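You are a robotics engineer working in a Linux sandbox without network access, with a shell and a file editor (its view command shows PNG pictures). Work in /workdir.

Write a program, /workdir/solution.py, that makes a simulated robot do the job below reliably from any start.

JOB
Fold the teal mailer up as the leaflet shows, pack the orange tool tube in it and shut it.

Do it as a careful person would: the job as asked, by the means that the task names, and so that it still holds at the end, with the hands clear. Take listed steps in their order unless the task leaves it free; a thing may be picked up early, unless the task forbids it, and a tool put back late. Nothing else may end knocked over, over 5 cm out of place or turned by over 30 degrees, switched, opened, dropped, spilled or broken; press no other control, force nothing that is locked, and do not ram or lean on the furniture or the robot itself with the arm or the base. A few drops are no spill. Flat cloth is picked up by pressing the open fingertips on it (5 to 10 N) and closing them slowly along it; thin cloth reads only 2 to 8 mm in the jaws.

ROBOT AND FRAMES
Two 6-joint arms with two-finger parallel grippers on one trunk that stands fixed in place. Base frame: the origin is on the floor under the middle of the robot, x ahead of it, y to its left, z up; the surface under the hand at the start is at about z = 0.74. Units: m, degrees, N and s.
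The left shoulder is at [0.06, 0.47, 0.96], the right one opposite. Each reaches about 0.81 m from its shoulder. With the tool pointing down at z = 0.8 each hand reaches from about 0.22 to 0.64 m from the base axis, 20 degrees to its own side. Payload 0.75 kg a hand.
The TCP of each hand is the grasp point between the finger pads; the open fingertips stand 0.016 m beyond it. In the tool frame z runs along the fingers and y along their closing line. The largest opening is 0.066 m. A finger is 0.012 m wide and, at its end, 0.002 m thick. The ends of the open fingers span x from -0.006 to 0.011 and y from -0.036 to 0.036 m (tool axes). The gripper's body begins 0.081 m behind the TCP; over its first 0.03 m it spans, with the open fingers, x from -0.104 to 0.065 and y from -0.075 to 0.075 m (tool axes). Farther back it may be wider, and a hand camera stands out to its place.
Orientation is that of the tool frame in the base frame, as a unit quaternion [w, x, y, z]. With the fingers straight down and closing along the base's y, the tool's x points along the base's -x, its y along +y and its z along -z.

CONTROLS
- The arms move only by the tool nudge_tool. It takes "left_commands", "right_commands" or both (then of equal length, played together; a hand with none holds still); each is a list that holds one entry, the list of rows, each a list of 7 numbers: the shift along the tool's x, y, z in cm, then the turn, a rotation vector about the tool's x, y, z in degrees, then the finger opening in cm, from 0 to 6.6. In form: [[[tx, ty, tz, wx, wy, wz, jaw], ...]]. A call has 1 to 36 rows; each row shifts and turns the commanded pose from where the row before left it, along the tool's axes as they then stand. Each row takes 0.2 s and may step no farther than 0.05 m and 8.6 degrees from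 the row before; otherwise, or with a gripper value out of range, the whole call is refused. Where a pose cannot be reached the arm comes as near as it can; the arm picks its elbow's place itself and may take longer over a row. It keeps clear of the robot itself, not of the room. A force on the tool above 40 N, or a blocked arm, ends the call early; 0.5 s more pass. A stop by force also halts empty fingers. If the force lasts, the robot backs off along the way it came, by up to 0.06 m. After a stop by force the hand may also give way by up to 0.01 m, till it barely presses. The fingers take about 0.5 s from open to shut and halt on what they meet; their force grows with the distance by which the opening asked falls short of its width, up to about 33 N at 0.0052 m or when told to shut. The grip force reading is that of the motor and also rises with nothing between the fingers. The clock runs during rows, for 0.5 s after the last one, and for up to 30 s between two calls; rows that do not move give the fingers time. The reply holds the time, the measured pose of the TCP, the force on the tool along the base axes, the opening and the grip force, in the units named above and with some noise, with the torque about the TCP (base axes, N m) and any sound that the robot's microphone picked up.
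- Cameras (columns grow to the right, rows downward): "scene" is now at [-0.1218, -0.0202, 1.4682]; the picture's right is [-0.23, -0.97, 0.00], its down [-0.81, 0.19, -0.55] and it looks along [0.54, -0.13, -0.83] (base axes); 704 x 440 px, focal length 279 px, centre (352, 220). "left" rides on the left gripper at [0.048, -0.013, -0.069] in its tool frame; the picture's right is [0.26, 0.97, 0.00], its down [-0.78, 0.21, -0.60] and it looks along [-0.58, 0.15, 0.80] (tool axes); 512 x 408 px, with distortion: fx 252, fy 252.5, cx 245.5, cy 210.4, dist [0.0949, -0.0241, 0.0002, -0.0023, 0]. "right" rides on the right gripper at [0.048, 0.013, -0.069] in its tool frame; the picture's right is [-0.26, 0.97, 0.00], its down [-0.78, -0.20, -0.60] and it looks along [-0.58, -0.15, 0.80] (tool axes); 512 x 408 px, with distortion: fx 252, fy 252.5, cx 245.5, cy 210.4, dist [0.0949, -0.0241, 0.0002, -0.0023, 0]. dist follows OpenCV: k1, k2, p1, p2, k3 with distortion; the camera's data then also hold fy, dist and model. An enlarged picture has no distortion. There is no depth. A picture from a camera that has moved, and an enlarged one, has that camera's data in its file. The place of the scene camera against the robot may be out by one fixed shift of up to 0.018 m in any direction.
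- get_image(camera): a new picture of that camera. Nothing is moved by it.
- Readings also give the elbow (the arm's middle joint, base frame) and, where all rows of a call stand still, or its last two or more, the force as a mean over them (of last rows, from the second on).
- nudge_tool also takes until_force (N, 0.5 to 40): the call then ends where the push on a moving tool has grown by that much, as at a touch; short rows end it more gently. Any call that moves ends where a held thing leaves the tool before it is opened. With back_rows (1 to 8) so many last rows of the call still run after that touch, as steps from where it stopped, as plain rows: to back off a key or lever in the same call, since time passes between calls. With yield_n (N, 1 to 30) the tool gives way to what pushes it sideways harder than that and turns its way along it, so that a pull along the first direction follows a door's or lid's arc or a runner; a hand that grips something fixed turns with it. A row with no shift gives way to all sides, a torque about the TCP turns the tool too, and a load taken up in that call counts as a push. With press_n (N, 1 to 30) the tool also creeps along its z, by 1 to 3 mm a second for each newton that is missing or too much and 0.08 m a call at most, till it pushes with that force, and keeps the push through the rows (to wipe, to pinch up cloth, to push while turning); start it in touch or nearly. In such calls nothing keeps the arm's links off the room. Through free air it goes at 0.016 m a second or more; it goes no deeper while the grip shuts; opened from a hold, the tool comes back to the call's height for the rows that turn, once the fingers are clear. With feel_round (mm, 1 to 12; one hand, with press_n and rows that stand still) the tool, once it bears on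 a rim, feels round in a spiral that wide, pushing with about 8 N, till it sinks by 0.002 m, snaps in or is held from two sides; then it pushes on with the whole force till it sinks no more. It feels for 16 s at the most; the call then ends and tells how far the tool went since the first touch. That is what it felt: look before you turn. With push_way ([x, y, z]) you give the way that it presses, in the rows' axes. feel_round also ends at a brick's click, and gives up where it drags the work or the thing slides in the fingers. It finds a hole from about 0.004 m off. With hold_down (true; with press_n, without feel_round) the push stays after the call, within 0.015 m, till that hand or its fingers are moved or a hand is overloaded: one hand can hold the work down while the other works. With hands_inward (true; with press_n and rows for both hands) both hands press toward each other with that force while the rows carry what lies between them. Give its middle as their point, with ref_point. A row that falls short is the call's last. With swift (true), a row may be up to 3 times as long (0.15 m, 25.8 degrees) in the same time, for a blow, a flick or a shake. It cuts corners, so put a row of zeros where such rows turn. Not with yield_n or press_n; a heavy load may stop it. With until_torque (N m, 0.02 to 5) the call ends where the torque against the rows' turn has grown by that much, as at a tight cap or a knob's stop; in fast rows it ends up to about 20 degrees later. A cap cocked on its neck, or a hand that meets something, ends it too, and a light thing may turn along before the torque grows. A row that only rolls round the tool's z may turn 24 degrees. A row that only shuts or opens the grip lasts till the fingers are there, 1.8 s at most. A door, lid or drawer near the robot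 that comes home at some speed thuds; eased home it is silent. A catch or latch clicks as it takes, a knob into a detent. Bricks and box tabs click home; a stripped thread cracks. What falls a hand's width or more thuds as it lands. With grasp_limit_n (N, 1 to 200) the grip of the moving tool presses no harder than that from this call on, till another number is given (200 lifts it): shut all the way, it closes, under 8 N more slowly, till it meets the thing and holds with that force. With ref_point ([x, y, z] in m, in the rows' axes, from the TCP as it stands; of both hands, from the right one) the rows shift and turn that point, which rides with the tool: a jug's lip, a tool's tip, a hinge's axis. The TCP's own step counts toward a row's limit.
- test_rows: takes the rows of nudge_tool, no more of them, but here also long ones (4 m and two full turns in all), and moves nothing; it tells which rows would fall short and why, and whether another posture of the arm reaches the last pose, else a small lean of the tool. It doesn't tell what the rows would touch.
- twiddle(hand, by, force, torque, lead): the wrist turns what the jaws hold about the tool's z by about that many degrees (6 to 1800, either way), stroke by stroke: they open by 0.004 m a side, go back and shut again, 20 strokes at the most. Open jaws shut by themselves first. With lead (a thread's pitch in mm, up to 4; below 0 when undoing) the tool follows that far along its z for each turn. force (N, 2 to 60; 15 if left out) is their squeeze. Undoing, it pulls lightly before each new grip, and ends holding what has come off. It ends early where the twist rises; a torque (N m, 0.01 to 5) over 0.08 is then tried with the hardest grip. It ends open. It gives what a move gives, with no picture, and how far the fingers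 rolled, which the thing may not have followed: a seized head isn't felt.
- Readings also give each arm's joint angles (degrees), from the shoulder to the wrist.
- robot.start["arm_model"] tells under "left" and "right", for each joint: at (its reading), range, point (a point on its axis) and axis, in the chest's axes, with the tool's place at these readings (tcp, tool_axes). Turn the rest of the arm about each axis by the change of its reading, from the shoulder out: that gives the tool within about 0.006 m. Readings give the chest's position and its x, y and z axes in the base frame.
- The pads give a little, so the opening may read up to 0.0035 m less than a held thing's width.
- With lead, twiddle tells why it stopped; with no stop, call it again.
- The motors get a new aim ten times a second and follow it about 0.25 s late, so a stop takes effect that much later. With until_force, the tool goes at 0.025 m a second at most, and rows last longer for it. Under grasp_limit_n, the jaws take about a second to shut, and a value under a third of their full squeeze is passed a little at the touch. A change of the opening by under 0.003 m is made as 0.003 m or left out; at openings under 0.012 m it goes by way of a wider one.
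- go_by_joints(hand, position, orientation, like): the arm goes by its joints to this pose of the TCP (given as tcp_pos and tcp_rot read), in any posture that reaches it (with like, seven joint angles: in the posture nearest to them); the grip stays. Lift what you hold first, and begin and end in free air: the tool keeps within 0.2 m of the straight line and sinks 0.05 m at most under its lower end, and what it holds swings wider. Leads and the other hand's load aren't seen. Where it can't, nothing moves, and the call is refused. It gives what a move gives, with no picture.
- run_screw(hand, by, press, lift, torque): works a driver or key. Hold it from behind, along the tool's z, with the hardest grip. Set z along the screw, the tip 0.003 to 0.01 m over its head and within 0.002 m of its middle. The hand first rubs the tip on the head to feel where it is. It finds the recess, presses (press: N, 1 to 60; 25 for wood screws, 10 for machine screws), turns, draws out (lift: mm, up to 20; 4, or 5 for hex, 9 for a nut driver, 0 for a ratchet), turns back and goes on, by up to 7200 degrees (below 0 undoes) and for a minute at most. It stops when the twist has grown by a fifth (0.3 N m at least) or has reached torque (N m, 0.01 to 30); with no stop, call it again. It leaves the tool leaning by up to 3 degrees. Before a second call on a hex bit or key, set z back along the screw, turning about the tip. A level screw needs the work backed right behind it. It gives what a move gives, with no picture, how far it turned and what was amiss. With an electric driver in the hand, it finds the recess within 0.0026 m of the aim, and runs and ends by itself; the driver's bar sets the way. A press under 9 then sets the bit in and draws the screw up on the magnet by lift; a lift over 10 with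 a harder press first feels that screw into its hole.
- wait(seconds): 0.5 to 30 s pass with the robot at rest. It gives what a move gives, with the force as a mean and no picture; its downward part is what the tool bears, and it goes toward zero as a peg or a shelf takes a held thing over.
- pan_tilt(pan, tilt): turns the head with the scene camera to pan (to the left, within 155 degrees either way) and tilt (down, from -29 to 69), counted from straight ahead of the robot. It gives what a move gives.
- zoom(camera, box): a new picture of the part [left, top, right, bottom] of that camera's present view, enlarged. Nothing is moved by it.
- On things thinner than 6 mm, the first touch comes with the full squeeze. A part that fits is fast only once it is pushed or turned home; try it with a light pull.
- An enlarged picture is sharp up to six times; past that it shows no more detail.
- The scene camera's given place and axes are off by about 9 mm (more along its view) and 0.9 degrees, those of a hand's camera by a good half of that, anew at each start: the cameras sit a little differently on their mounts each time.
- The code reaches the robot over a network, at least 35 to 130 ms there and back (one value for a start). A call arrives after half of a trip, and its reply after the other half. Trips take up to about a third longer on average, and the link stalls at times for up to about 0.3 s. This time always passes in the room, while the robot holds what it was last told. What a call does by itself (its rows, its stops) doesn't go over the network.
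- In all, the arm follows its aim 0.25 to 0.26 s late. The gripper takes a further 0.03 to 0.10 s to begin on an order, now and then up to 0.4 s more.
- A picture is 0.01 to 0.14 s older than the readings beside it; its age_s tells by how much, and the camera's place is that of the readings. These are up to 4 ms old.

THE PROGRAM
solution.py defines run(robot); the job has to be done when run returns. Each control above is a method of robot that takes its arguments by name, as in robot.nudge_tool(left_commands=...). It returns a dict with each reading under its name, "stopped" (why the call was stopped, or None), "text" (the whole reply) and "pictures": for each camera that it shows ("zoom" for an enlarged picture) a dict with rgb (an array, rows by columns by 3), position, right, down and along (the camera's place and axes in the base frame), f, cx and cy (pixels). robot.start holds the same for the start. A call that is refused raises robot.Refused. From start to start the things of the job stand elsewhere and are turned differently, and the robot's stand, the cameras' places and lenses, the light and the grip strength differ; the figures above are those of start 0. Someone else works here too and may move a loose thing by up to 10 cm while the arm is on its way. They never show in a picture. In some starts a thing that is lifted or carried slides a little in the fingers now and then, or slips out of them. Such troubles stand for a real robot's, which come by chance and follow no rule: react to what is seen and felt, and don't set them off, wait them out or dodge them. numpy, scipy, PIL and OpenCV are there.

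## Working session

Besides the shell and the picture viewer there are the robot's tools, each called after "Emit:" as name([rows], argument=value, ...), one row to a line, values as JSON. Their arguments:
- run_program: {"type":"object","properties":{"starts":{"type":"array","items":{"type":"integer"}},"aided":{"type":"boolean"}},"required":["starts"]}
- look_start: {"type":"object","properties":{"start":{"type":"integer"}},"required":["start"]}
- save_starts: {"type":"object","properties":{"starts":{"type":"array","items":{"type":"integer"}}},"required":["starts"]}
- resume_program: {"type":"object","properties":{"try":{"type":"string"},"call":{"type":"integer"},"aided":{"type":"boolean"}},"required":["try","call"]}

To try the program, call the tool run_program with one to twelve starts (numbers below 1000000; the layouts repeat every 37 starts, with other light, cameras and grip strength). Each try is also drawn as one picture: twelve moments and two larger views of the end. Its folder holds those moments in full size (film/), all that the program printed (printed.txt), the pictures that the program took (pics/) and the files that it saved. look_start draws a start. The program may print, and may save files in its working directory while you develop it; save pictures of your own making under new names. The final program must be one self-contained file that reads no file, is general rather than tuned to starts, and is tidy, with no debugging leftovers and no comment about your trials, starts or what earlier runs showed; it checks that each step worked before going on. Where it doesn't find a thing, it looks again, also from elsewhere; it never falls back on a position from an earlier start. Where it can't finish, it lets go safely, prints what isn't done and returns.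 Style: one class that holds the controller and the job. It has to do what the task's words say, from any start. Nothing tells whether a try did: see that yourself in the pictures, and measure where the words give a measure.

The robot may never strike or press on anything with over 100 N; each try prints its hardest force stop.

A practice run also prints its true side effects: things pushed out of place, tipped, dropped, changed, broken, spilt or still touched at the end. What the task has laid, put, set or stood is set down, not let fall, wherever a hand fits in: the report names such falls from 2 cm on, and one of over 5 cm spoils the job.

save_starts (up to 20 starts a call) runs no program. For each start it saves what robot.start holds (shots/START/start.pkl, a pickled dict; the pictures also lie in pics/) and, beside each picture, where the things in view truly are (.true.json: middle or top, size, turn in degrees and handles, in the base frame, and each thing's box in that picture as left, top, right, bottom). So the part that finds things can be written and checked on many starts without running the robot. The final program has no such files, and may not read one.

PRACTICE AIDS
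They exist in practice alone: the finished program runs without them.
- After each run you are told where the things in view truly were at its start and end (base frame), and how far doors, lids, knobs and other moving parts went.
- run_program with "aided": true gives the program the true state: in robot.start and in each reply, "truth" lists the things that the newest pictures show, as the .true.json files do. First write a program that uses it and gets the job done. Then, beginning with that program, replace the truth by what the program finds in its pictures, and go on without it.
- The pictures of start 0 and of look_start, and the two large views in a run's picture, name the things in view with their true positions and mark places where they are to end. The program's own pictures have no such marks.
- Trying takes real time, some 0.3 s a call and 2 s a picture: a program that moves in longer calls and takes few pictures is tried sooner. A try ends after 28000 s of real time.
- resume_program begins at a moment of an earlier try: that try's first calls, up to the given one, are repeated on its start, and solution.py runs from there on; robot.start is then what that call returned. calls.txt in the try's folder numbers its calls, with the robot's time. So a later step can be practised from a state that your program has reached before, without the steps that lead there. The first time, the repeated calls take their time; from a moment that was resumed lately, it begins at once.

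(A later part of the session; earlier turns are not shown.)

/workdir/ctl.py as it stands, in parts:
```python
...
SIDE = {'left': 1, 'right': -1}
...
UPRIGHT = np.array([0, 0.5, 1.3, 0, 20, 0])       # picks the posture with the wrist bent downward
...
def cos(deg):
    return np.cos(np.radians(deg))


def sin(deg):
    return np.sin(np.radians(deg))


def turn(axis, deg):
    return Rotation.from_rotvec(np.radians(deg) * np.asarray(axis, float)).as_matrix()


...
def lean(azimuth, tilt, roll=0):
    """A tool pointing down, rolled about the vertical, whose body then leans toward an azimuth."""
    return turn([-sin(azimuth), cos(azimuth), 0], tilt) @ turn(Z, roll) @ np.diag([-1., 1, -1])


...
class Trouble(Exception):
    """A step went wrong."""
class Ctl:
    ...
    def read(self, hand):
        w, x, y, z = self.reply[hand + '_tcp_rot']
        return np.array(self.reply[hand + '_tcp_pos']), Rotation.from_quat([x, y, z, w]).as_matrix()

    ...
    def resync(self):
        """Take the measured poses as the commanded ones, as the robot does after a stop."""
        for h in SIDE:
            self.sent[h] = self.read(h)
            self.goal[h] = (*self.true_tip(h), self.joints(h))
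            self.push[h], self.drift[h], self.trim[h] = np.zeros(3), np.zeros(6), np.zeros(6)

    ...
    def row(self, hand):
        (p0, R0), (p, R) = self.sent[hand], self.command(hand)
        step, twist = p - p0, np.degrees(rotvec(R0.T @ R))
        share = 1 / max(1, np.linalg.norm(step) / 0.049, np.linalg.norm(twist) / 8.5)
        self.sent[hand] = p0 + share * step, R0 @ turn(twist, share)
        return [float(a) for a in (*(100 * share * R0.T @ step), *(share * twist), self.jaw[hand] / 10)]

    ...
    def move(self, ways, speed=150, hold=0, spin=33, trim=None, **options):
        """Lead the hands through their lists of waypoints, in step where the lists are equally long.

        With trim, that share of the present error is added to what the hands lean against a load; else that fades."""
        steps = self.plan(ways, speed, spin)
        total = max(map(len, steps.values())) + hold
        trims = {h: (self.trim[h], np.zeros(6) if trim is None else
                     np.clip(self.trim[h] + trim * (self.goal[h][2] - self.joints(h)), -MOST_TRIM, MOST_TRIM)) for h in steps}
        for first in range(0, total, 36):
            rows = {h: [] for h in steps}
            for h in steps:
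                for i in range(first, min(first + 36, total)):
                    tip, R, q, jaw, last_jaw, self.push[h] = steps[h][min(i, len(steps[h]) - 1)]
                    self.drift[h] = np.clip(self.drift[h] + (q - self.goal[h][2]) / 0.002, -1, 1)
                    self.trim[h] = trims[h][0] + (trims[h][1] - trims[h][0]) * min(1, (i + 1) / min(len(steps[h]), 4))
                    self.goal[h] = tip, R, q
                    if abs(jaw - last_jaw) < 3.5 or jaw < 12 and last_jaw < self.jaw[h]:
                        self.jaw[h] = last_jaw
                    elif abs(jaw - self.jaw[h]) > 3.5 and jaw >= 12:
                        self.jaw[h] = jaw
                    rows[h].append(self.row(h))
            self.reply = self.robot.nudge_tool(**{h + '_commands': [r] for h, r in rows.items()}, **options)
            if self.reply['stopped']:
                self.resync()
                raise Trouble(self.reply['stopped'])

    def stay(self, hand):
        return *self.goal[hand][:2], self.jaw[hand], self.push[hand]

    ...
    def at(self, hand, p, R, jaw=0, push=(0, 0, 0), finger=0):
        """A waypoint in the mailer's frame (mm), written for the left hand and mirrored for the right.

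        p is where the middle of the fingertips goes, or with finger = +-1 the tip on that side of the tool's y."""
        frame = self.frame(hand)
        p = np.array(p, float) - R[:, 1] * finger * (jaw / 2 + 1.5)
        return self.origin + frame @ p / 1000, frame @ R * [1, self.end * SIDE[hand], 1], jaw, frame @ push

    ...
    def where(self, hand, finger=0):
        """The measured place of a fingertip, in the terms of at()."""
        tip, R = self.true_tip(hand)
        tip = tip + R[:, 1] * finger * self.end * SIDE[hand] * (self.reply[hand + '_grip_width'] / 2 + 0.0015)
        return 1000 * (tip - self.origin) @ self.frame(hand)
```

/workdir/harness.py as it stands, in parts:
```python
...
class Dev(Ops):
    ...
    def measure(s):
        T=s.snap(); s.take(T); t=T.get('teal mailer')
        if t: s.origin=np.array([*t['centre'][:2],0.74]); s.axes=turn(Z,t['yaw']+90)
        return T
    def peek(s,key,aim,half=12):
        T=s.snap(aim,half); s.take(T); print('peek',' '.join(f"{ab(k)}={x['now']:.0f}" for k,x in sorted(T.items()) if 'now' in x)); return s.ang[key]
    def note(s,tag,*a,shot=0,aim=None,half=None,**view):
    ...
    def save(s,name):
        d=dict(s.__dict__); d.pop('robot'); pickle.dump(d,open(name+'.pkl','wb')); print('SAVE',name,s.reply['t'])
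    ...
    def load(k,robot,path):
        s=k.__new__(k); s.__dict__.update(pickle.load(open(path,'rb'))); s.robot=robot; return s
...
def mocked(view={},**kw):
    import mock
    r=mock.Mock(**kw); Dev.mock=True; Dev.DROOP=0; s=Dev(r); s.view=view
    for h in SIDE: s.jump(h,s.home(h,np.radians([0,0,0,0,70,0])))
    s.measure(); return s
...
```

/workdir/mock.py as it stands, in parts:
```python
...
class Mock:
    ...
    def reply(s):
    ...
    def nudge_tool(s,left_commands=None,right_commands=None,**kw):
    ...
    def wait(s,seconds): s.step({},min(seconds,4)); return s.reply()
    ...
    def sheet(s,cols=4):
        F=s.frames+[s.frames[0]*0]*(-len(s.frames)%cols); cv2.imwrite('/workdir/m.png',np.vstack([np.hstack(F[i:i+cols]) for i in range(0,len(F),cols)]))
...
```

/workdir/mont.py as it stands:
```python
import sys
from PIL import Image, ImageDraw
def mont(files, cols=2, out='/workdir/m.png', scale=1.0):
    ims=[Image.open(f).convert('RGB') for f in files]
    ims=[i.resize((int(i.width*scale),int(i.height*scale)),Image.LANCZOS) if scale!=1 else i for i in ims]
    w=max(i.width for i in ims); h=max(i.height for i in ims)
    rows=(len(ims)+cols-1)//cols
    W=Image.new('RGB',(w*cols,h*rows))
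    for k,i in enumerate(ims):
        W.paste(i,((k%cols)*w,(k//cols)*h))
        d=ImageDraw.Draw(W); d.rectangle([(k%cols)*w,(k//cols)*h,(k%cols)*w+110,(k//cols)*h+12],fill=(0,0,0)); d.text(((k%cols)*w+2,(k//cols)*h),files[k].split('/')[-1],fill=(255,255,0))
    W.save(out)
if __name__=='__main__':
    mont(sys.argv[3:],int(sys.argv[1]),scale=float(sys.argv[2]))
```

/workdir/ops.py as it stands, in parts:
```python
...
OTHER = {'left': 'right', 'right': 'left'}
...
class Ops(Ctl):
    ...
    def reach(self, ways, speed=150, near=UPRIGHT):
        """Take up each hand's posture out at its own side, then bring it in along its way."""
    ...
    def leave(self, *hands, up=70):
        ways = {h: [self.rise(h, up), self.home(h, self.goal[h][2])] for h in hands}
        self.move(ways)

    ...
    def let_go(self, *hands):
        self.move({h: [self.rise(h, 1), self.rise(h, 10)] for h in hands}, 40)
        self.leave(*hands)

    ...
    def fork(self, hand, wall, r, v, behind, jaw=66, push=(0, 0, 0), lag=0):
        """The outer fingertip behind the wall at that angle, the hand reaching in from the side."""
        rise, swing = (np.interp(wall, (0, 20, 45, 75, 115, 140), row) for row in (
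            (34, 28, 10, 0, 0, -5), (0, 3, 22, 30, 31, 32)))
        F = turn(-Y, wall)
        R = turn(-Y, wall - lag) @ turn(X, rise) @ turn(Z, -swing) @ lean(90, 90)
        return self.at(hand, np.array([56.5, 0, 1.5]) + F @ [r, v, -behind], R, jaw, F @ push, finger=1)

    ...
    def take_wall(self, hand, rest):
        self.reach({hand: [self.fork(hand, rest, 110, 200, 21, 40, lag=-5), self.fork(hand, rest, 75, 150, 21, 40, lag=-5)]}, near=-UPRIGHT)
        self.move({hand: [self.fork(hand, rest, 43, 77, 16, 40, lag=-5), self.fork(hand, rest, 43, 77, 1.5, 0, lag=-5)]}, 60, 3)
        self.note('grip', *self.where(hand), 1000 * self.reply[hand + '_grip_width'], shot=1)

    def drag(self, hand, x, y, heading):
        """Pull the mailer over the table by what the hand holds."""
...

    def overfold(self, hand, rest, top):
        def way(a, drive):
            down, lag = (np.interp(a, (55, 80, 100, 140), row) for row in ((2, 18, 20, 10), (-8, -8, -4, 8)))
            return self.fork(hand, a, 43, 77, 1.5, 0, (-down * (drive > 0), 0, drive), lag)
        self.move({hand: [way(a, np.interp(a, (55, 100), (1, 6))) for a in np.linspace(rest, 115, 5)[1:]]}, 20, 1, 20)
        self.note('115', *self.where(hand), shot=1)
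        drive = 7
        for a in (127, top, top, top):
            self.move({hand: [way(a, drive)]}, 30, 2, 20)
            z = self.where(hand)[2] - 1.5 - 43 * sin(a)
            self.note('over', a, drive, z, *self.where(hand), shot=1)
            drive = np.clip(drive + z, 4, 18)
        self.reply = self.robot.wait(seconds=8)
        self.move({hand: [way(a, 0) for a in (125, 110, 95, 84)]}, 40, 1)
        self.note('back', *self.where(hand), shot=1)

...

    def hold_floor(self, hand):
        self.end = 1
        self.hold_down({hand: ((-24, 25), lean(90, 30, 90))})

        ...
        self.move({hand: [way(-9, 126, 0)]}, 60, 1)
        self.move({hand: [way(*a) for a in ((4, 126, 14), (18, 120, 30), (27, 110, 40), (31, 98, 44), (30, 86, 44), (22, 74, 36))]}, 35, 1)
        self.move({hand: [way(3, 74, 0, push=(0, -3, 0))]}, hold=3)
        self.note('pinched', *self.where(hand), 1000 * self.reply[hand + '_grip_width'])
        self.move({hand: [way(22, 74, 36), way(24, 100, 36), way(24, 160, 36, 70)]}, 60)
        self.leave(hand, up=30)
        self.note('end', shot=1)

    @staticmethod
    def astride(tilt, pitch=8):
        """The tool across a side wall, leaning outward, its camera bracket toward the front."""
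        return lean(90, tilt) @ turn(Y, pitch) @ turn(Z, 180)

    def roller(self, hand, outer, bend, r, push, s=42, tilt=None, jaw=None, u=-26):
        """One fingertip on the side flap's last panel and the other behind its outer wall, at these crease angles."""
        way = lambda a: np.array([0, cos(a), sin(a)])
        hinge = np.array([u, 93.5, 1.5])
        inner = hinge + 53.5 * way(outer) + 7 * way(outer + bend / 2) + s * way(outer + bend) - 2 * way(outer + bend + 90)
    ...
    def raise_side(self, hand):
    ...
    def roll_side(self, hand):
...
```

Emit:
resume_program(try="034_start18", call=151, aided=true)

```text
start 18: the program ran to its end; ended at 362 s after 38 calls; force stops 0; side effects: mailer is still touched; picture: runs/036_start18/film.png
truly, at the start (base frame, m): teal mailer middle [0.322, -0.048, 0.741], turned -89.0 degrees; orange tool tube middle [0.538, 0.152, 0.753], turned -7.0 degrees; teal mailer inside top [0.326, -0.048, 0.743], turned -89.0 degrees; teal mailer right back ear middle [0.406, -0.161, 0.741], turned to 0.0 degrees (shut 90.0, open 0.0); teal mailer right wall top middle [0.325, -0.198, 0.741], turned to 0.0 degrees (shut 90.0, open 0.0); teal mailer right outer wall middle [0.325, -0.168, 0.741], turned to -0.0 degrees (shut 90.0, open 0.0); teal mailer right inner wall middle [0.326, -0.228, 0.741], turned to 0.0 degrees (shut 90.0, open 0.0); teal mailer left wall top middle [0.319, 0.101, 0.741], turned to 0.0 degrees (shut 90.0, open 0.0); teal mailer left inner wall middle [0.319, 0.131, 0.741], turned to 0.0 degrees (shut 90.0, open 0.0); teal mailer left outer wall middle [0.32, 0.072, 0.741], turned to -0.0 degrees (shut 90.0, open 0.0); teal mailer right lid wing middle [0.49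, -0.146, 0.741], turned to 0.0 degrees (shut 90.0, open 0.0); teal mailer right front ear middle [0.243, -0.165, 0.741], turned to -0.0 degrees (shut 90.0, open 0.0); teal mailer left back ear middle [0.402, 0.068, 0.741], turned to 0.0 degrees (shut 90.0, open 0.0); teal mailer back wall middle [0.406, -0.047, 0.741], turned to -0.0 degrees (shut 90.0, open 0.0); teal mailer left front ear middle [0.238, 0.065, 0.741], turned to -0.0 degrees (shut 90.0, open 0.0); teal mailer lid middle [0.487, -0.045, 0.741], turned to -0.0 degrees (shut 90.0, open 0.0)
truly, at the end (base frame, m): teal mailer middle [0.383, -0.001, 0.741], turned -89.0 degrees; orange tool tube middle [0.478, 0.31, 0.753], turned 0.0 degrees; teal mailer inside top [0.387, -0.001, 0.743], turned -89.0 degrees; teal mailer front wall middle [0.321, -0.002, 0.767], turned to 76.9 degrees (shut 90.0, open 0.0); teal mailer right front ear middle [0.322, -0.116, 0.766], turned to -0.9 degrees (shut 90.0, open 0.0); teal mailer right outer wall middle [0.385, -0.121, 0.742], turned to 0.8 degrees (shut 90.0, open 0.0); teal mailer back wall middle [0.446, 0.0, 0.767], turned to 77.0 degrees (shut 90.0, open 0.0); teal mailer right back ear middle [0.447, -0.115, 0.766], turned to -0.4 degrees (shut 90.0, open 0.0); teal mailer right wall top middle [0.385, -0.151, 0.742], turned to 0.3 degrees (shut 90.0, open 0.0); teal mailer left front ear middle [0.344, 0.089, 0.772], turned to 88.0 degrees (shut 90.0, open 0.0); teal mailer lid middle [0.464, 0.0, 0.847], turned to 0.8 degrees (shut 90.0, open 0.0); teal mailer left back ear middle [0.42, 0.09, 0.772], turned to 88.0 degrees (shut 90.0, open 0.0); teal mailer right inner wall middle [0.386, -0.18, 0.743], turned to -0.0 degrees (shut 90.0, open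 0.0); teal mailer left outer wall middle [0.382, 0.109, 0.763], turned to 52.8 degrees (shut 90.0, open 0.0); teal mailer left inner wall middle [0.382, 0.104, 0.805], turned to 61.1 degrees (shut 90.0, open 0.0); teal mailer right lid wing middle [0.465, -0.101, 0.848], turned to 0.0 degrees (shut 90.0, open 0.0)
truly, parts that move: teal mailer right back ear turns from 90 (shut) to 0 (open) degrees: 0 at the start, -0.4 to 0 on the way, -0.4 at the end; teal mailer right wall top turns from 90 (shut) to 0 (open) degrees: 0 at the start, 0 to 0.4 on the way, 0.3 at the end; teal mailer right outer wall turns from 90 (shut) to 0 (open) degrees: -0 at the start, -0 to 0.8 on the way, 0.8 at the end; teal mailer right inner wall turns from 90 (shut) to 0 (open) degrees: 0 at the start, 0 to 0 on the way, -0 at the end; teal mailer left wall top turns from 90 (shut) to 0 (open) degrees: 0 at the start, 0 to 60.9 on the way, 31.3 at the end; teal mailer left inner wall turns from 90 (shut) to 0 (open) degrees: 0 at the start, -0.1 to 110.2 on the way, 61.1 at the end; teal mailer left outer wall turns from 90 (shut) to 0 (open) degrees: -0 at the start, -0 to 94.8 on the way, 52.8 at the end; teal mailer right lid wing turns from 90 (shut) to 0 (open) degrees: 0 at the start, 0 to 0 on the way, 0 at the end
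pry -1.3 -1.2 rerr[2 2 3]
pried  | bw=77 fw=76 lbe=92 lfe=92 llw=-1 lwt=13 l=1 rfe=-1 | M[1 1 0] 0 t0 rerr[2 2 3]
up -7.7 100.7 42.8 | bw=77 fw=76 lbe=92 lfe=92 liw=1 llw=-1 low=84 lwt=14 l=1 rfe=-1 | M[1 0 0] 0 t0 rerr[2 2 3]
free  | bw=77 fw=76 lbe=92 lfe=92 liw=1 llw=-1 low=42 lwt=14 l=1 rfe=-1 | M[1 0 0] 0 t0 rerr[2 2 3]
SAVE c 340.7
before  | bw=77 fw=76 lbe=92 lfe=92 liw=1 low=42 lwt=14 l=1 rfe=-1 | M[1 0 0] 0 t0 rerr[2 2 3]
roll 58.0 28.0 -26.3 126.2 94.3 | bw=77 fw=76 lbe=92 lfe=92 liw=1 llw=-1 low=65 lwt=15 l=1 rfe=-1 | M[1 0 0] 0 t0 lerr[ 0 -3  2] rerr[2 2 3]
roll 74.0 48.0 -27.6 86.6 95.2 | bw=77 fw=76 lbe=92 lfe=92 liw=3 llw=-1 low=86 lwt=19 l=1 rfe=-1 | M[1 1 0] 0 t0 rerr[2 2 3]
roll 85.0 75.0 -26.7 52.5 79.0 | bw=77 fw=76 lbe=114 lfe=112 liw=11 llw=-1 low=95 lwt=44 l=1 rfe=-1 | M[1 1 0] 0 t0 lerr[-1 -3  2] rerr[2 2 3]
roll 87.0 110.0 -27.0 45.9 52.9 | bw=77 fw=76 lbe=113 lfe=109 liw=34 llw=-1 low=95 lwt=61 l=1 rfe=-1 | M[1 1 0] 0 t0 lerr[-1 -4  4] rerr[2 2 3]
roll 87.0 140.0 -25.8 55.3 40.1 | bw=76 fw=76 lbe=102 lfe=101 liw=88 llw=-1 low=93 lwt=35 l=1 rfe=-1 | M[1 0 0] 0 t0 lerr[ 0 -4 11] rerr[2 2 3]
roll 88.0 160.0 -26.2 64.3 30.2 | bw=76 fw=76 lbe=94 lfe=94 liw=105 llw=-1 low=91 lwt=38 l=1 rfe=-1 | M[1 0 0] 0 t0 lerr[ 0 -4 12] rerr[3 2 3]
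pinch -26.2 82.8 28.7 24.5 | bw=76 fw=76 lbe=89 lfe=89 liw=110 llw=-1 low=89 lwt=38 l=1 rfe=-1 | M[1 0 0] 0 t0 lerr[ 0 -7 15] rerr[3 2 3]
t: 356.8
left_tcp_pos: [0.3536, 0.081, 0.7865]
left_tcp_rot: [0.052, 0.995, 0.006, -0.088]
left_contact_force: [1.1, -0.1, 12.1]
left_mean force: [1.12, -0.23, 12.57]
left_wrist_torque: [0.2, 0.11, -0 ['stopped', 'text', 't', 'chest position', 'chest axes', 'head pan, tilt', 'truth', 'pictures']
SAVE d 356.8
end  | bw=77 fw=77 lbe=88 lfe=88 liw=61 low=53 l=1 rfe=-1 row=1 | M[0 2 0] 1 t0 rerr[2 3 3]
SAVE e 362.1
```

```bash
cd /workdir && python3 mont.py 3 0.72 $(ls runs/036_start18/pics/*zoom.png | tail -9)
```

```text
(no output)
```

View /workdir/m.png

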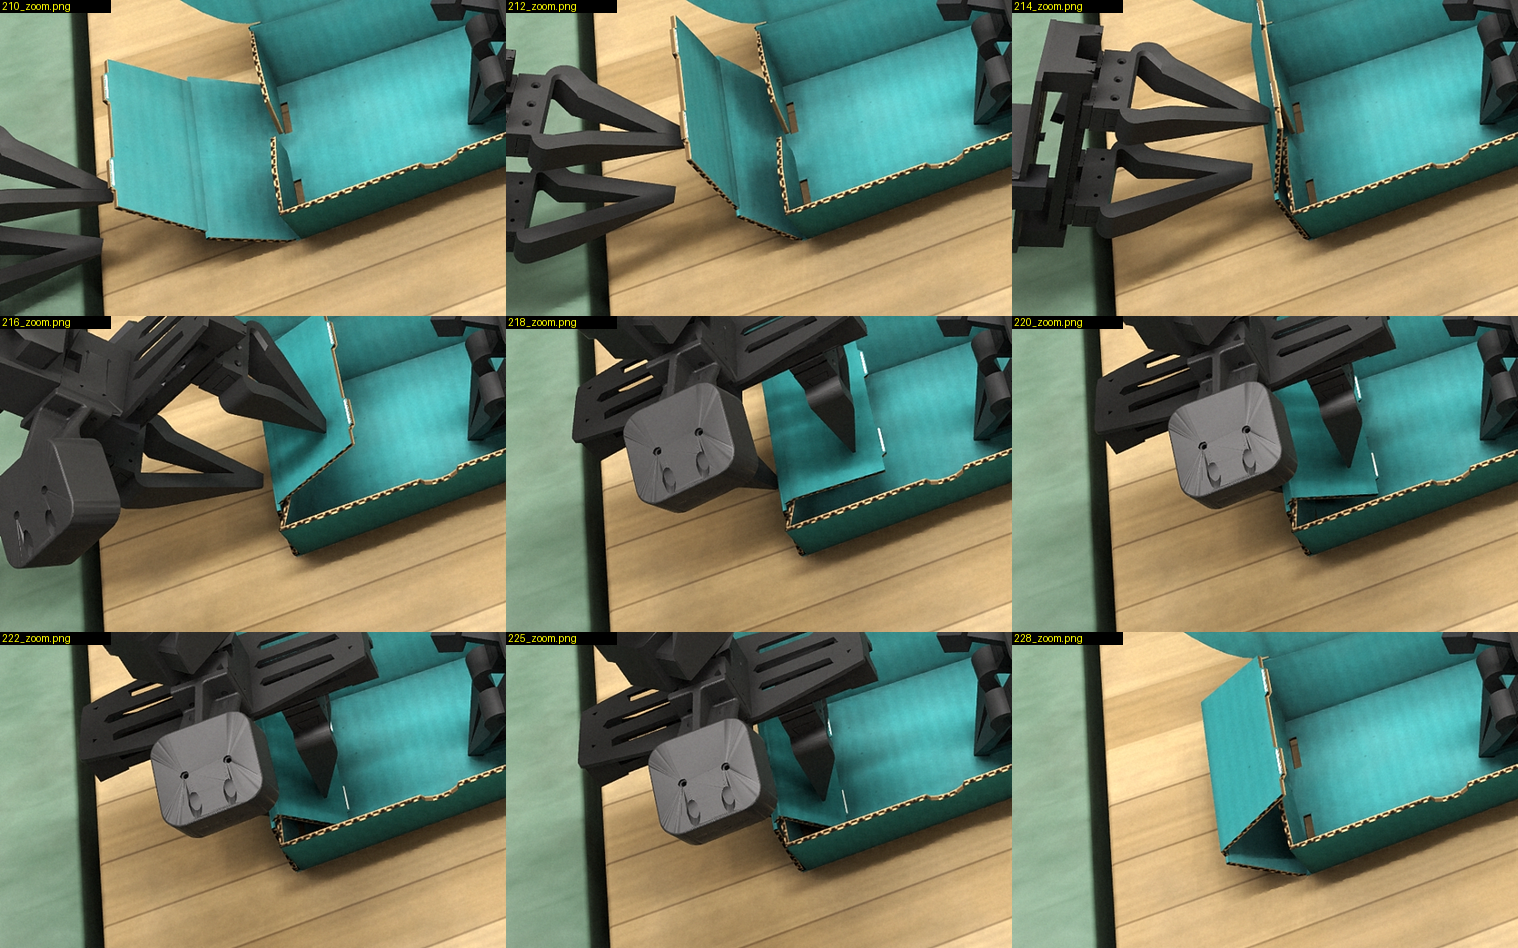

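```bash
cd /workdir && python3 - <<'E'
t=open('ops.py').read()
a=t.index('    @staticmethod\n    def astride')
t=t[:a]+'''    def plumb_wall(self, hand):
        """Push the wall in until its ears stand on the floor; the crease's friction keeps it there."""
        R = turn(-Y, 80) @ turn(Z, -33) @ lean(90, 90)

        def way(wall, v, r=42, push=0):
            F = turn(-Y, wall)
            return self.at(hand, np.array([56.5, 0, 1.5]) + F @ [r, v, -3], R, 0, F @ Z * push)

        self.reach({hand: [way(68, 200, 110), way(62, 150, 65)]}, near=-UPRIGHT)
        self.move({hand: [way(60, 74)]}, 80)
        self.move({hand: [way(93, 74, push=4)]}, 30, 3)
        self.note('pushed', *self.where(hand), shot=1)
        self.move({hand: [way(76, 74)]}, 12)
        self.move({hand: [way(70, 150, 65)]}, 80)
        self.leave(hand, up=30)
        self.note('plumb', shot=1)

'''+t[a:]
open('ops.py','w').write(t)
E
cat > solution.py <<'E'
import sys; sys.path.insert(0,'/workdir')
from harness import *
def run(robot):
    s=Dev.load(robot,'/workdir/runs/034_start18/b.pkl'); s.quiet=False
    s.half=34; s.aim=(0,100,40)
    s.let_go('right'); s.measure(); s.hold_floor('right')
    s.plumb_wall('left'); s.end=-1; s.plumb_wall('left'); s.end=1
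    s.raise_side('left'); s.save('c'); s.roll_side('left'); s.save('d')
    s.move({'left':[s.at('left',(-26,90,14),s.astride(4,10),24),s.at('left',(-26,90,90),s.astride(4,10),24)]},60); s.leave('left',up=20); s.note('end',shot=1); s.save('e')
E
sed -i "s/        print(self.reply\['text'\]\[:200\].*/        print([l for l in self.reply['text'].split('\\\\n') if not l.startswith(('left','right','chest','head','t:'))])/" ops.py; grep -n "print(" ops.py
```

```text
227:        print([l for l in self.reply['text'].split('\n') if not l.startswith(('left','right','chest','head','t:'))])
```

Emit:
resume_program(try="034_start18", call=151, aided=true)

```text
start 18: the program crashed; ended at 386 s after 50 calls; force stops 0; side effects: mailer is still touched; mailer left side is still touched; mailer left inner is still touched; picture: runs/037_start18/film.png
truly, at the start (base frame, m): teal mailer middle [0.322, -0.048, 0.741], turned -89.0 degrees; orange tool tube middle [0.538, 0.152, 0.753], turned -7.0 degrees; teal mailer inside top [0.326, -0.048, 0.743], turned -89.0 degrees; teal mailer right back ear middle [0.406, -0.161, 0.741], turned to 0.0 degrees (shut 90.0, open 0.0); teal mailer right wall top middle [0.325, -0.198, 0.741], turned to 0.0 degrees (shut 90.0, open 0.0); teal mailer right outer wall middle [0.325, -0.168, 0.741], turned to -0.0 degrees (shut 90.0, open 0.0); teal mailer right inner wall middle [0.326, -0.228, 0.741], turned to 0.0 degrees (shut 90.0, open 0.0); teal mailer left wall top middle [0.319, 0.101, 0.741], turned to 0.0 degrees (shut 90.0, open 0.0); teal mailer left inner wall middle [0.319, 0.131, 0.741], turned to 0.0 degrees (shut 90.0, open 0.0); teal mailer left outer wall middle [0.32, 0.072, 0.741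], turned to -0.0 degrees (shut 90.0, open 0.0); teal mailer right lid wing middle [0.49, -0.146, 0.741], turned to 0.0 degrees (shut 90.0, open 0.0); teal mailer right front ear middle [0.243, -0.165, 0.741], turned to -0.0 degrees (shut 90.0, open 0.0); teal mailer left back ear middle [0.402, 0.068, 0.741], turned to 0.0 degrees (shut 90.0, open 0.0); teal mailer back wall middle [0.406, -0.047, 0.741], turned to -0.0 degrees (shut 90.0, open 0.0); teal mailer left front ear middle [0.238, 0.065, 0.741], turned to -0.0 degrees (shut 90.0, open 0.0); teal mailer lid middle [0.487, -0.045, 0.741], turned to -0.0 degrees (shut 90.0, open 0.0)
truly, at the end (base frame, m): teal mailer middle [0.389, -0.005, 0.741], turned -93.0 degrees; orange tool tube middle [0.478, 0.31, 0.753], turned 0.0 degrees; teal mailer inside top [0.393, -0.005, 0.743], turned -93.0 degrees; teal mailer left front ear middle [0.359, 0.087, 0.769], turned to 89.3 degrees (shut 90.0, open 0.0); teal mailer left inner wall middle [0.393, 0.075, 0.772], turned to 89.3 degrees (shut 90.0, open 0.0); teal mailer left outer wall middle [0.394, 0.089, 0.768], turned to 88.6 degrees (shut 90.0, open 0.0); teal mailer left wall top middle [0.394, 0.086, 0.796], turned to 73.5 degrees (shut 90.0, open 0.0); teal mailer front wall middle [0.33, -0.002, 0.768], turned to 84.4 degrees (shut 90.0, open 0.0); teal mailer right front ear middle [0.324, -0.116, 0.767], turned to -0.9 degrees (shut 90.0, open 0.0); teal mailer right outer wall middle [0.383, -0.125, 0.742], turned to 0.3 degrees (shut 90.0, open 0.0); teal mailer back wall middle [0.449, -0.008, 0.768], turned to 82.1 degrees (shut 90.0, open 0.0); teal mailer right back ear middle [0.443, -0.123, 0.766], turned to -0.4 degrees (shut 90.0, open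 0.0); teal mailer right wall top middle [0.381, -0.155, 0.742], turned to 0.3 degrees (shut 90.0, open 0.0); teal mailer lid middle [0.461, -0.009, 0.848], turned to -1.3 degrees (shut 90.0, open 0.0); teal mailer left lid wing middle [0.467, 0.092, 0.849], turned to 0.6 degrees (shut 90.0, open 0.0); teal mailer right inner wall middle [0.38, -0.184, 0.742], turned to -0.0 degrees (shut 90.0, open 0.0)
truly, parts that move: teal mailer right back ear turns from 90 (shut) to 0 (open) degrees: 0 at the start, -0.4 to 0 on the way, -0.4 at the end; teal mailer right wall top turns from 90 (shut) to 0 (open) degrees: 0 at the start, 0 to 0.4 on the way, 0.3 at the end; teal mailer right outer wall turns from 90 (shut) to 0 (open) degrees: -0 at the start, -0 to 0.3 on the way, 0.3 at the end; teal mailer right inner wall turns from 90 (shut) to 0 (open) degrees: 0 at the start, 0 to 0 on the way, -0 at the end; teal mailer left wall top turns from 90 (shut) to 0 (open) degrees: 0 at the start, 0 to 78.5 on the way, 73.5 at the end; teal mailer left inner wall turns from 90 (shut) to 0 (open) degrees: 0 at the start, -0.3 to 89.3 on the way, 89.3 at the end; teal mailer left outer wall turns from 90 (shut) to 0 (open) degrees: -0 at the start, -0 to 91.7 on the way, 88.6 at the end; teal mailer right lid wing turns from 90 (shut) to 0 (open) degrees: 0 at the start, -1.2 to 0 on the way, -1.2 at the end
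pushed 63.3 86.9 31.6 | bw=92 fw=76 lbe=92 lfe=92 llw=5 lwt=1 l=-2 rfe=-1 | M[3 0 1] -1 t0 lerr[  6  13 -12] rerr[3 2 3]
plumb  | bw=82 fw=76 lbe=92 lfe=92 lwt=1 l=-1 rfe=-1 rlw=-1 | M[ 6 -3  0] -3 t0 rerr[6 1 3]
pushed 50.7 74.4 43.8 | bw=82 fw=92 lbe=92 lfe=92 lwt=1 l=-1 rfe=-1 | M[ 6 -3  0] -3 t0 lerr[7 0 0] rerr[5 1 3]
plumb  | bw=82 fw=85 lbe=92 lfe=92 lwt=1 l=-1 rfe=-1 rlw=-1 | M[ 6 -2  0] -3 t0 lerr[-2 -2  0] rerr[5 1 3]
pry -1.2 -0.2 rerr[6 1 3]
pried  | bw=82 fw=85 lbe=92 lfe=92 liw=5 llw=1 lwt=9 l=-1 rfe=-1 | M[ 6 -3  0] -3 t0 lerr[-1 -1  2] rerr[5 1 3]
up -10.4 100.7 42.1 | bw=82 fw=85 lbe=92 lfe=92 liw=6 llw=1 low=83 lwt=10 l=-1 rfe=-1 | M[ 6 -3  0] -3 t0 rerr[6 1 3]
free  | bw=82 fw=85 lbe=92 lfe=92 liw=6 llw=1 low=40 lwt=10 l=-1 rfe=-1 | M[ 6 -3  0] -3 t0 rerr[6 1 3]
SAVE c 371.8
before  | bw=82 fw=85 lbe=92 lfe=92 liw=6 low=40 lwt=10 l=-1 rfe=-1 | M[ 6 -3  0] -3 t0 lerr[2 2 0] rerr[6 1 3]
roll 58.0 28.0 -25.6 126.7 93.2 | bw=82 fw=85 lbe=92 lfe=92 liw=6 llw=1 low=64 lwt=11 l=-1 rfe=-1 | M[ 6 -3  0] -3 t0 rerr[6 1 3]
roll 74.0 48.0 -27.3 85.1 95.3 | bw=82 fw=85 lbe=92 lfe=92 liw=8 llw=1 low=87 lwt=14 l=-1 rfe=-1 | M[ 6 -2  0] -3 t0 lerr[-1 -2  0] rerr[6 1 3]
roll 85.0 75.0 -27.7 50.5 80.1 | bw=82 fw=84 lbe=99 lfe=106 liw=16 llw=1 low=92 lwt=45 l=-1 rfe=-1 | M[ 6 -2  0] -3 t0 lerr[-2 -5  3] rerr[6 1 3]
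roll 87.0 110.0 -27.9 46.2 51.6 | bw=82 fw=84 lbe=101 lfe=109 liw=19 llw=1 low=92 lwt=78 l=-1 rfe=-1 | M[ 6 -3  0] -3 t0 lerr[-2 -4  2] rerr[6 1 3]
roll 87.0 140.0 -28.5 59.0 29.4 | bw=82 fw=84 lbe=95 lfe=97 liw=63 llw=1 low=91 lwt=76 l=-1 rfe=-1 | M[ 6 -3  0] -3 t0 lerr[-2 -2  1] rerr[6 1 3]
Traceback (most recent call last):
  File "solution.py", line 8, in run
    s.raise_side('left'); s.save('c'); s.roll_side('left'); s.save('d')
                                       ~~~~~~~~~~~^^^^^^^^
  File "/workdir/ops.py", line 223, in roll_side
    self.move({hand: [way(*a)]}, 30, 1, 20)
    ~~~~~~~~~^^^^^^^^^^^^^^^^^^^^^^^^^^^^^^
  File "/workdir/ctl.py", line 206, in move
    raise Trouble(self.reply['stopped'])
ctl.Trouble: stopped in row 3 (left hand): the held thing left the tool; the commanded pose is now the measured one
```

```bash
cd /workdir && tail -1 runs/037_start18/calls.txt; cat > solution.py <<'E'
import sys; sys.path.insert(0,'/workdir')
from harness import *
def say(s): print([l for l in s.reply['text'].split('\n') if not l.startswith(('left','right','chest','head','t:'))],s.reply['left_contact_force'],s.reply['left_grip_width'],s.reply['left_grip_force'])
def run(robot):
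    s=Dev.load(robot,'/workdir/runs/037_start18/c.pkl'); s.reply=robot.start; s.resync(); s.jaw['left']=1000*s.reply['left_grip_width']; s.jaw['right']=0
    s.half=30; s.aim=(0,80,30); s.measure(); say(s)
    s.move({'right':[(*s.goal['right'][:2],0,-12*Z)]})
    for way in (s.at('left', (-26, 88, 15), s.astride(4, 10), 16, (0, -3, -6)),s.at('left', (-26, 90, 14), s.astride(4, 10), 0, (0, -3, -6)),s.at('left', (-26, 90, 14), s.astride(4, 10), 0, (0, -3, -16))):
        try: s.move({'left': [way]}, 30, 3)
        except Trouble as e: print(e)
        say(s); s.note('pinch', *s.where('left'), shot=1); s.peek('left wall top',(0,90,55),10)
    s.move({'left':[s.at('left',(-26,90,14),s.astride(4,10),24)]},60,2); say(s); s.note('open',shot=1)
    s.move({'left':[s.at('left',(-26,90,90),s.astride(4,10),24)]},60); s.leave('left',up=20); s.note('end',shot=1); s.peek('left wall top',(0,90,30),20); s.save('e')
E
```

```text
201 386.2 s nudge_tool
```

Emit:
resume_program(try="037_start18", call=201, aided=true)

```text
start 18: the program ran to its end; ended at 399 s after 17 calls; force stops 0; side effects: none; picture: runs/038_start18/film.png
truly, at the start (base frame, m): teal mailer middle [0.322, -0.048, 0.741], turned -89.0 degrees; orange tool tube middle [0.538, 0.152, 0.753], turned -7.0 degrees; teal mailer inside top [0.326, -0.048, 0.743], turned -89.0 degrees; teal mailer right back ear middle [0.406, -0.161, 0.741], turned to 0.0 degrees (shut 90.0, open 0.0); teal mailer right wall top middle [0.325, -0.198, 0.741], turned to 0.0 degrees (shut 90.0, open 0.0); teal mailer right outer wall middle [0.325, -0.168, 0.741], turned to -0.0 degrees (shut 90.0, open 0.0); teal mailer right inner wall middle [0.326, -0.228, 0.741], turned to 0.0 degrees (shut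 90.0, open 0.0); teal mailer left wall top middle [0.319, 0.101, 0.741], turned to 0.0 degrees (shut 90.0, open 0.0); teal mailer left inner wall middle [0.319, 0.131, 0.741], turned to 0.0 degrees (shut 90.0, open 0.0); teal mailer left outer wall middle [0.32, 0.072, 0.741], turned to -0.0 degrees (shut 90.0, open 0.0); teal mailer right lid wing middle [0.49, -0.146, 0.741], turned to 0.0 degrees (shut 90.0, open 0.0); teal mailer right front ear middle [0.243, -0.165, 0.741], turned to -0.0 degrees (shut 90.0, open 0.0); teal mailer left back ear middle [0.402, 0.068, 0.741], turned to 0.0 degrees (shut 90.0, open 0.0); teal mailer back wall middle [0.406, -0.047, 0.741], turned to -0.0 degrees (shut 90.0, open 0.0); teal mailer left front ear middle [0.238, 0.065, 0.741], turned to -0.0 degrees (shut 90.0, open 0.0); teal mailer lid middle [0.487, -0.045, 0.741], turned to -0.0 degrees (shut 90.0, open 0.0)
truly, at the end (base frame, m): teal mailer middle [0.4, -0.007, 0.741], turned -96.0 degrees; orange tool tube middle [0.478, 0.31, 0.753], turned 0.0 degrees; teal mailer inside top [0.404, -0.007, 0.743], turned -96.0 degrees; teal mailer front wall middle [0.341, -0.001, 0.768], turned to 84.3 degrees (shut 90.0, open 0.0); teal mailer right front ear middle [0.329, -0.115, 0.767], turned to -0.9 degrees (shut 90.0, open 0.0); teal mailer right outer wall middle [0.388, -0.126, 0.742], turned to 0.8 degrees (shut 90.0, open 0.0); teal mailer back wall middle [0.46, -0.013, 0.768], turned to 81.3 degrees (shut 90.0, open 0.0); teal mailer right wall top middle [0.385, -0.156, 0.742], turned to 0.3 degrees (shut 90.0, open 0.0); teal mailer right back ear middle [0.449, -0.127, 0.766], turned to -0.4 degrees (shut 90.0, open 0.0); teal mailer left front ear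 middle [0.374, 0.086, 0.769], turned to 89.4 degrees (shut 90.0, open 0.0); teal mailer lid middle [0.473, -0.014, 0.848], turned to -0.4 degrees (shut 90.0, open 0.0); teal mailer left back ear middle [0.444, 0.079, 0.77], turned to 89.4 degrees (shut 90.0, open 0.0); teal mailer right inner wall middle [0.382, -0.185, 0.743], turned to -0.0 degrees (shut 90.0, open 0.0); teal mailer left inner wall middle [0.41, 0.095, 0.801], turned to 63.0 degrees (shut 90.0, open 0.0); teal mailer left outer wall middle [0.411, 0.102, 0.762], turned to 51.6 degrees (shut 90.0, open 0.0); teal mailer right lid wing middle [0.463, -0.115, 0.849], turned to -1.1 degrees (shut 90.0, open 0.0)
truly, parts that move: teal mailer right back ear turns from 90 (shut) to 0 (open) degrees: 0 at the start, -0.4 to 0 on the way, -0.4 at the end; teal mailer right wall top turns from 90 (shut) to 0 (open) degrees: 0 at the start, 0 to 0.4 on the way, 0.3 at the end; teal mailer right outer wall turns from 90 (shut) to 0 (open) degrees: -0 at the start, -0 to 0.8 on the way, 0.8 at the end; teal mailer right inner wall turns from 90 (shut) to 0 (open) degrees: 0 at the start, 0 to 0 on the way, -0 at the end; teal mailer left wall top turns from 90 (shut) to 0 (open) degrees: 0 at the start, 0 to 78.5 on the way, 40.4 at the end; teal mailer left inner wall turns from 90 (shut) to 0 (open) degrees: 0 at the start, -0.3 to 111.4 on the way, 63 at the end; teal mailer left outer wall turns from 90 (shut) to 0 (open) degrees: -0 at the start, -0 to 91.7 on the way, 51.6 at the end; teal mailer right lid wing turns from 90 (shut) to 0 (open) degrees: 0 at the start, -1.2 to 0 on the way, -1.1 at the end
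['stopped in row 3 (left hand): the held thing left the tool; the commanded pose is now the measured one'] [-2.2, 4.9, -1.8] 0.0227 2.6
[] [-3.3, 4.6, -0.3] 0.0155 3.0
pinch -26.1 85.9 18.0 | bw=82 fw=84 lbe=90 lfe=90 liw=105 llw=1 low=90 lwt=66 l=-1 rfe=-1 row=1 | M[ 7 -4  2] -4 t1 lerr[ 0 -2  3] rerr[ 4 -2  1]
peek bw=82 fw=84 lbe=90 lfe=90 liw=105 llw=1 low=90 lwt=66 l=-1 rbe=-0 rfe=-1 row=1 rwt=0
[] [3.6, -4.1, 1.3] 0.0086 29.2
pinch -26.1 85.8 16.1 | bw=82 fw=84 lbe=90 lfe=90 liw=111 llw=1 low=90 lwt=69 rfe=-1 | M[ 9 -6  1] -2 t0 lerr[ 0 -4  2] rerr[ 4 -2  0]
peek bw=82 fw=84 lbe=90 lfe=90 liw=111 llw=1 low=90 lwt=69 l=-0 rbe=-0 rfe=-1 row=0 rwt=0
[] [4.5, -6.7, 7.7] 0.0086 28.8
pinch -26.3 85.8 16.0 | bw=83 fw=84 lbe=90 lfe=90 liw=111 llw=1 low=90 lwt=69 rfe=-1 | M[ 9 -6  1] -2 t0 lerr[ 0 -4  2] rerr[ 4 -2  0]
peek bw=83 fw=84 lbe=90 lfe=90 liw=111 llw=1 low=90 lwt=69 l=-0 rbe=-0 rfe=-1 row=0 rwt=0
[] [0.4, -1.3, -3.1] 0.0241 0.7
open  | bw=82 fw=84 lbe=89 lfe=89 liw=98 llw=1 low=89 lwt=63 rfe=-1 | M[11  4  1] -3 t0 rerr[ 3 -2  0]
end  | bw=81 fw=84 lbe=89 lfe=89 liw=63 low=52 rfe=-1 rlw=-1 row=1 | M[11 -1  0] -3 t0 lerr[-1 -3  4] rerr[ 2 -1  1]
peek bw=81 fw=84 lbe=89 lfe=89 liw=63 low=52 l=-0 rbe=-0 rfe=-1 riw=-0 rlw=-1 row=1 rwt=0
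SAVE e 398.9
```

```bash
cd /workdir && ls runs/038_start18/pics/*zoom.png | tail -11; python3 mont.py 3 0.72 $(ls runs/038_start18/pics/*zoom.png | tail -9)
```

```text
runs/038_start18/pics/243_zoom.png
runs/038_start18/pics/246_zoom.png
runs/038_start18/pics/247_zoom.png
runs/038_start18/pics/249_zoom.png
runs/038_start18/pics/250_zoom.png
runs/038_start18/pics/252_zoom.png
runs/038_start18/pics/253_zoom.png
runs/038_start18/pics/255_zoom.png
runs/038_start18/pics/259_zoom.png
runs/038_start18/pics/260_zoom.png
```

View /workdir/m.png

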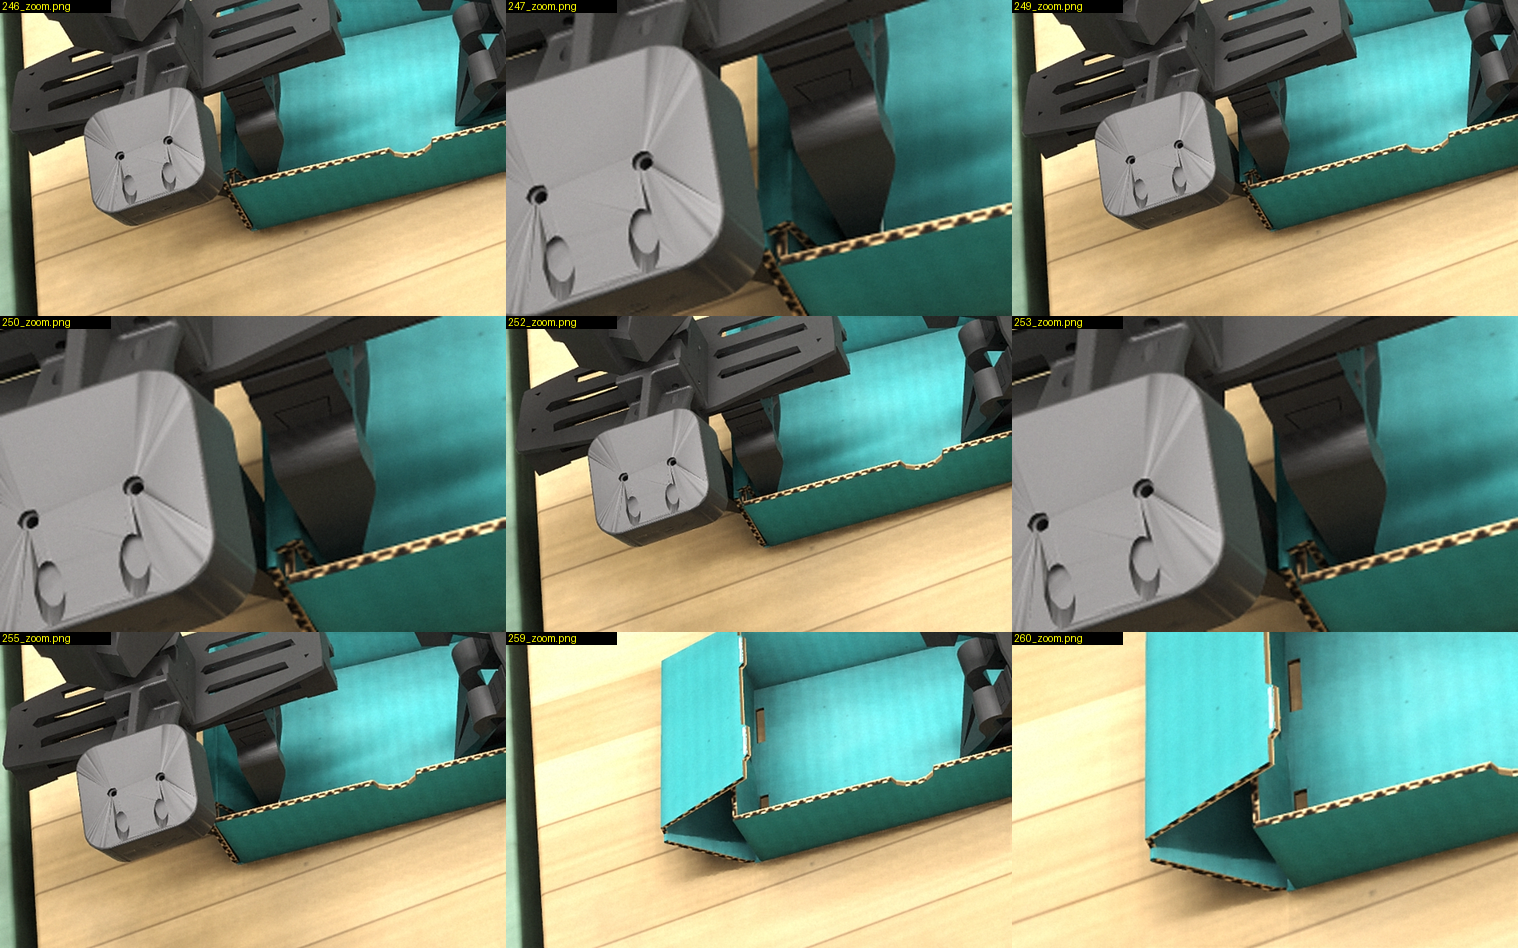

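```bash
cd /workdir
python3 - <<'E'
t=open('ctl.py').read()
a=t.index("        for first in range(0, total, 36):"); b=t.index("    def stay(self")
t=t[:a]+'''        first = 0
        while first < total:
            rows = {h: [] for h in steps}
            for h in steps:
                for i in range(first, min(first + 36, total)):
                    tip, R, q, jaw, last_jaw, self.push[h] = steps[h][min(i, len(steps[h]) - 1)]
                    self.drift[h] = np.clip(self.drift[h] + (q - self.goal[h][2]) / 0.002, -1, 1)
                    self.trim[h] = trims[h][0] + (trims[h][1] - trims[h][0]) * min(1, (i + 1) / min(len(steps[h]), 4))
                    self.goal[h] = tip, R, q
                    if abs(jaw - last_jaw) < 3.5 or jaw < 12 and last_jaw < self.jaw[h]:
                        self.jaw[h] = last_jaw
                    elif abs(jaw - self.jaw[h]) > 3.5 and jaw >= 12:
                        self.jaw[h] = jaw
                    rows[h].append(self.row(h))
            self.reply = self.robot.nudge_tool(**{h + '_commands': [r] for h, r in rows.items()}, **options)
            stop = self.reply['stopped']
            if not stop:
                first += 36
            elif 'left the tool' in stop:      # card that springs off a finger counts as a lost hold: go on from there
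                first += int(stop.split()[3]) - 1
                total = max(total, first + 2)
                for h in SIDE:
                    self.sent[h] = self.read(h)
                    steps.setdefault(h, [(*self.goal[h], self.jaw[h], self.jaw[h], self.push[h])])
                    trims.setdefault(h, (self.trim[h], self.trim[h]))
            else:
                self.resync()
                raise Trouble(stop)

'''+t[b:]
open('ctl.py','w').write(t)
t=open('ops.py').read()
a=t.index("    def overfold"); b=t.index("    def hold_floor")
t=t[:a]+'''    def tip_wall(self, hand, rest):
        """Lead the gripped wall past the upright; the push toward its crease keeps the floor on the table."""
        def way(a):
            down, lag, drive = (np.interp(a, (55, 80, 100, 125), row) for row in ((2, 18, 20, 13), (-8, -8, -4, 3), (1, 4, 6, 7)))
            return self.fork(hand, a, 43, 77, 1.5, 0, (-down, 0, drive), lag)
        self.move({hand: [way(a) for a in np.linspace(rest, 124, 6)[1:]]}, 20, 1, 20)
        self.note('tipped', *self.where(hand), shot=1)

    def press_wall(self, hand, top=157):
        """Take the tipped wall over from the other hand and press it far enough that it springs back to upright."""
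        def way(a, force=0, gap=0):
            F = turn(-Y, a)
            return self.at(hand, np.array([56.5, 0, 1.5]) + F @ [43, 0, -2 - gap], lean(0, 8), 0, F @ [-force / 3, 0, force])

        other = OTHER[hand]
        self.reach({hand: [self.at(hand, (60, 130, 170), lean(0, 8)), self.at(hand, (60, 0, 90), lean(0, 8)), way(124, 0, 14)]})
        self.move({hand: [way(125, 6)]}, 30, 1)
        self.move({other: [self.fork(other, 124, 43, 77, 11, 22, lag=3), self.fork(other, 124, 85, 155, 11, 22, lag=3)]}, 80)
        self.leave(other, up=30)
        self.note('handed', *self.where(hand), shot=1)
        force = 13
        self.move({hand: [way(136, 9), way(147, 11), way(top, force)]}, 25, 2)
        for _ in range(4):
            high = self.where(hand)[2] - 1.5 - 43 * sin(top) + 2 * cos(top)
            self.note('pressed', force, high, *self.where(hand), shot=1)
            if high < 1.2:
                break
            force = min(force + 1.5 * high, 26)
            self.move({hand: [way(top, force)]}, hold=2)
        self.reply = self.robot.wait(seconds=6)
        self.move({hand: [way(140, 3), way(120), way(100), way(85), way(80, 0, 10)]}, 30)
        self.note('back', *self.where(hand), shot=1)
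        self.move({hand: [self.at(hand, (90, 0, 90), lean(0, 8)), self.at(hand, (90, 200, 170), lean(0, 8))]})
        self.leave(hand, up=10)
        self.note('end', shot=1)

'''+t[b:]
open('ops.py','w').write(t)
E
cat > m1.py <<'E'
from harness import *
import sys
s=mocked(dict(az=262,el=15,half=0.24,at=(0.40,0.0,0.85)),x=0.36,y=0,yaw=0,tube=(.3,.6,0),ang={'back wall':47}); s.robot.m.geom('leaflet').pos[0]=0.595
try:
    s.take_wall('left',47); s.tip_wall('left',47); s.drag('left',0.42,0,0); s.press_wall('right')
except Trouble as e: print(e)
s.robot.sheet(4)
E
python3 m1.py
```

```text
grip 84.7 75.4 33.9 2.8 | bw=50 llw=1 | M[ 10 -13   0] 6 t0 rerr[ 3 -1 -3] T[-1  1  5] [back|L f1 21] [back|L f-1 32] [L f1|L wing 2] [L back ear|L f1 8] [L f1|lid 6]
tipped 31.3 75.4 35.6 | bw=122 l=1 | M[-1 -6  0] 2 t0 lerr[-1 -2 -2] rerr[ 3 -1 -3] T[ 3 -6 15] [back|L f1 32] [back|L f-1 32] [L f1|lid 6] [L f1|L wing 1] [L back ear|L f1 3] [L f-1|lid 3] [L back ear|L f-1 3]
dragged 31.3 75.1 39.4 | bw=116 fw=1 llw=1 l=1 | M[-14  -1   1] -5 t1 rerr[ 3 -1 -3] T[-2  0  4] [back|L f1 31] [back|L f-1 31] [L back ear|L f-1 5] [L back ear|L f1 5]
the right hand cannot reach [0.466 0.    0.786]
```

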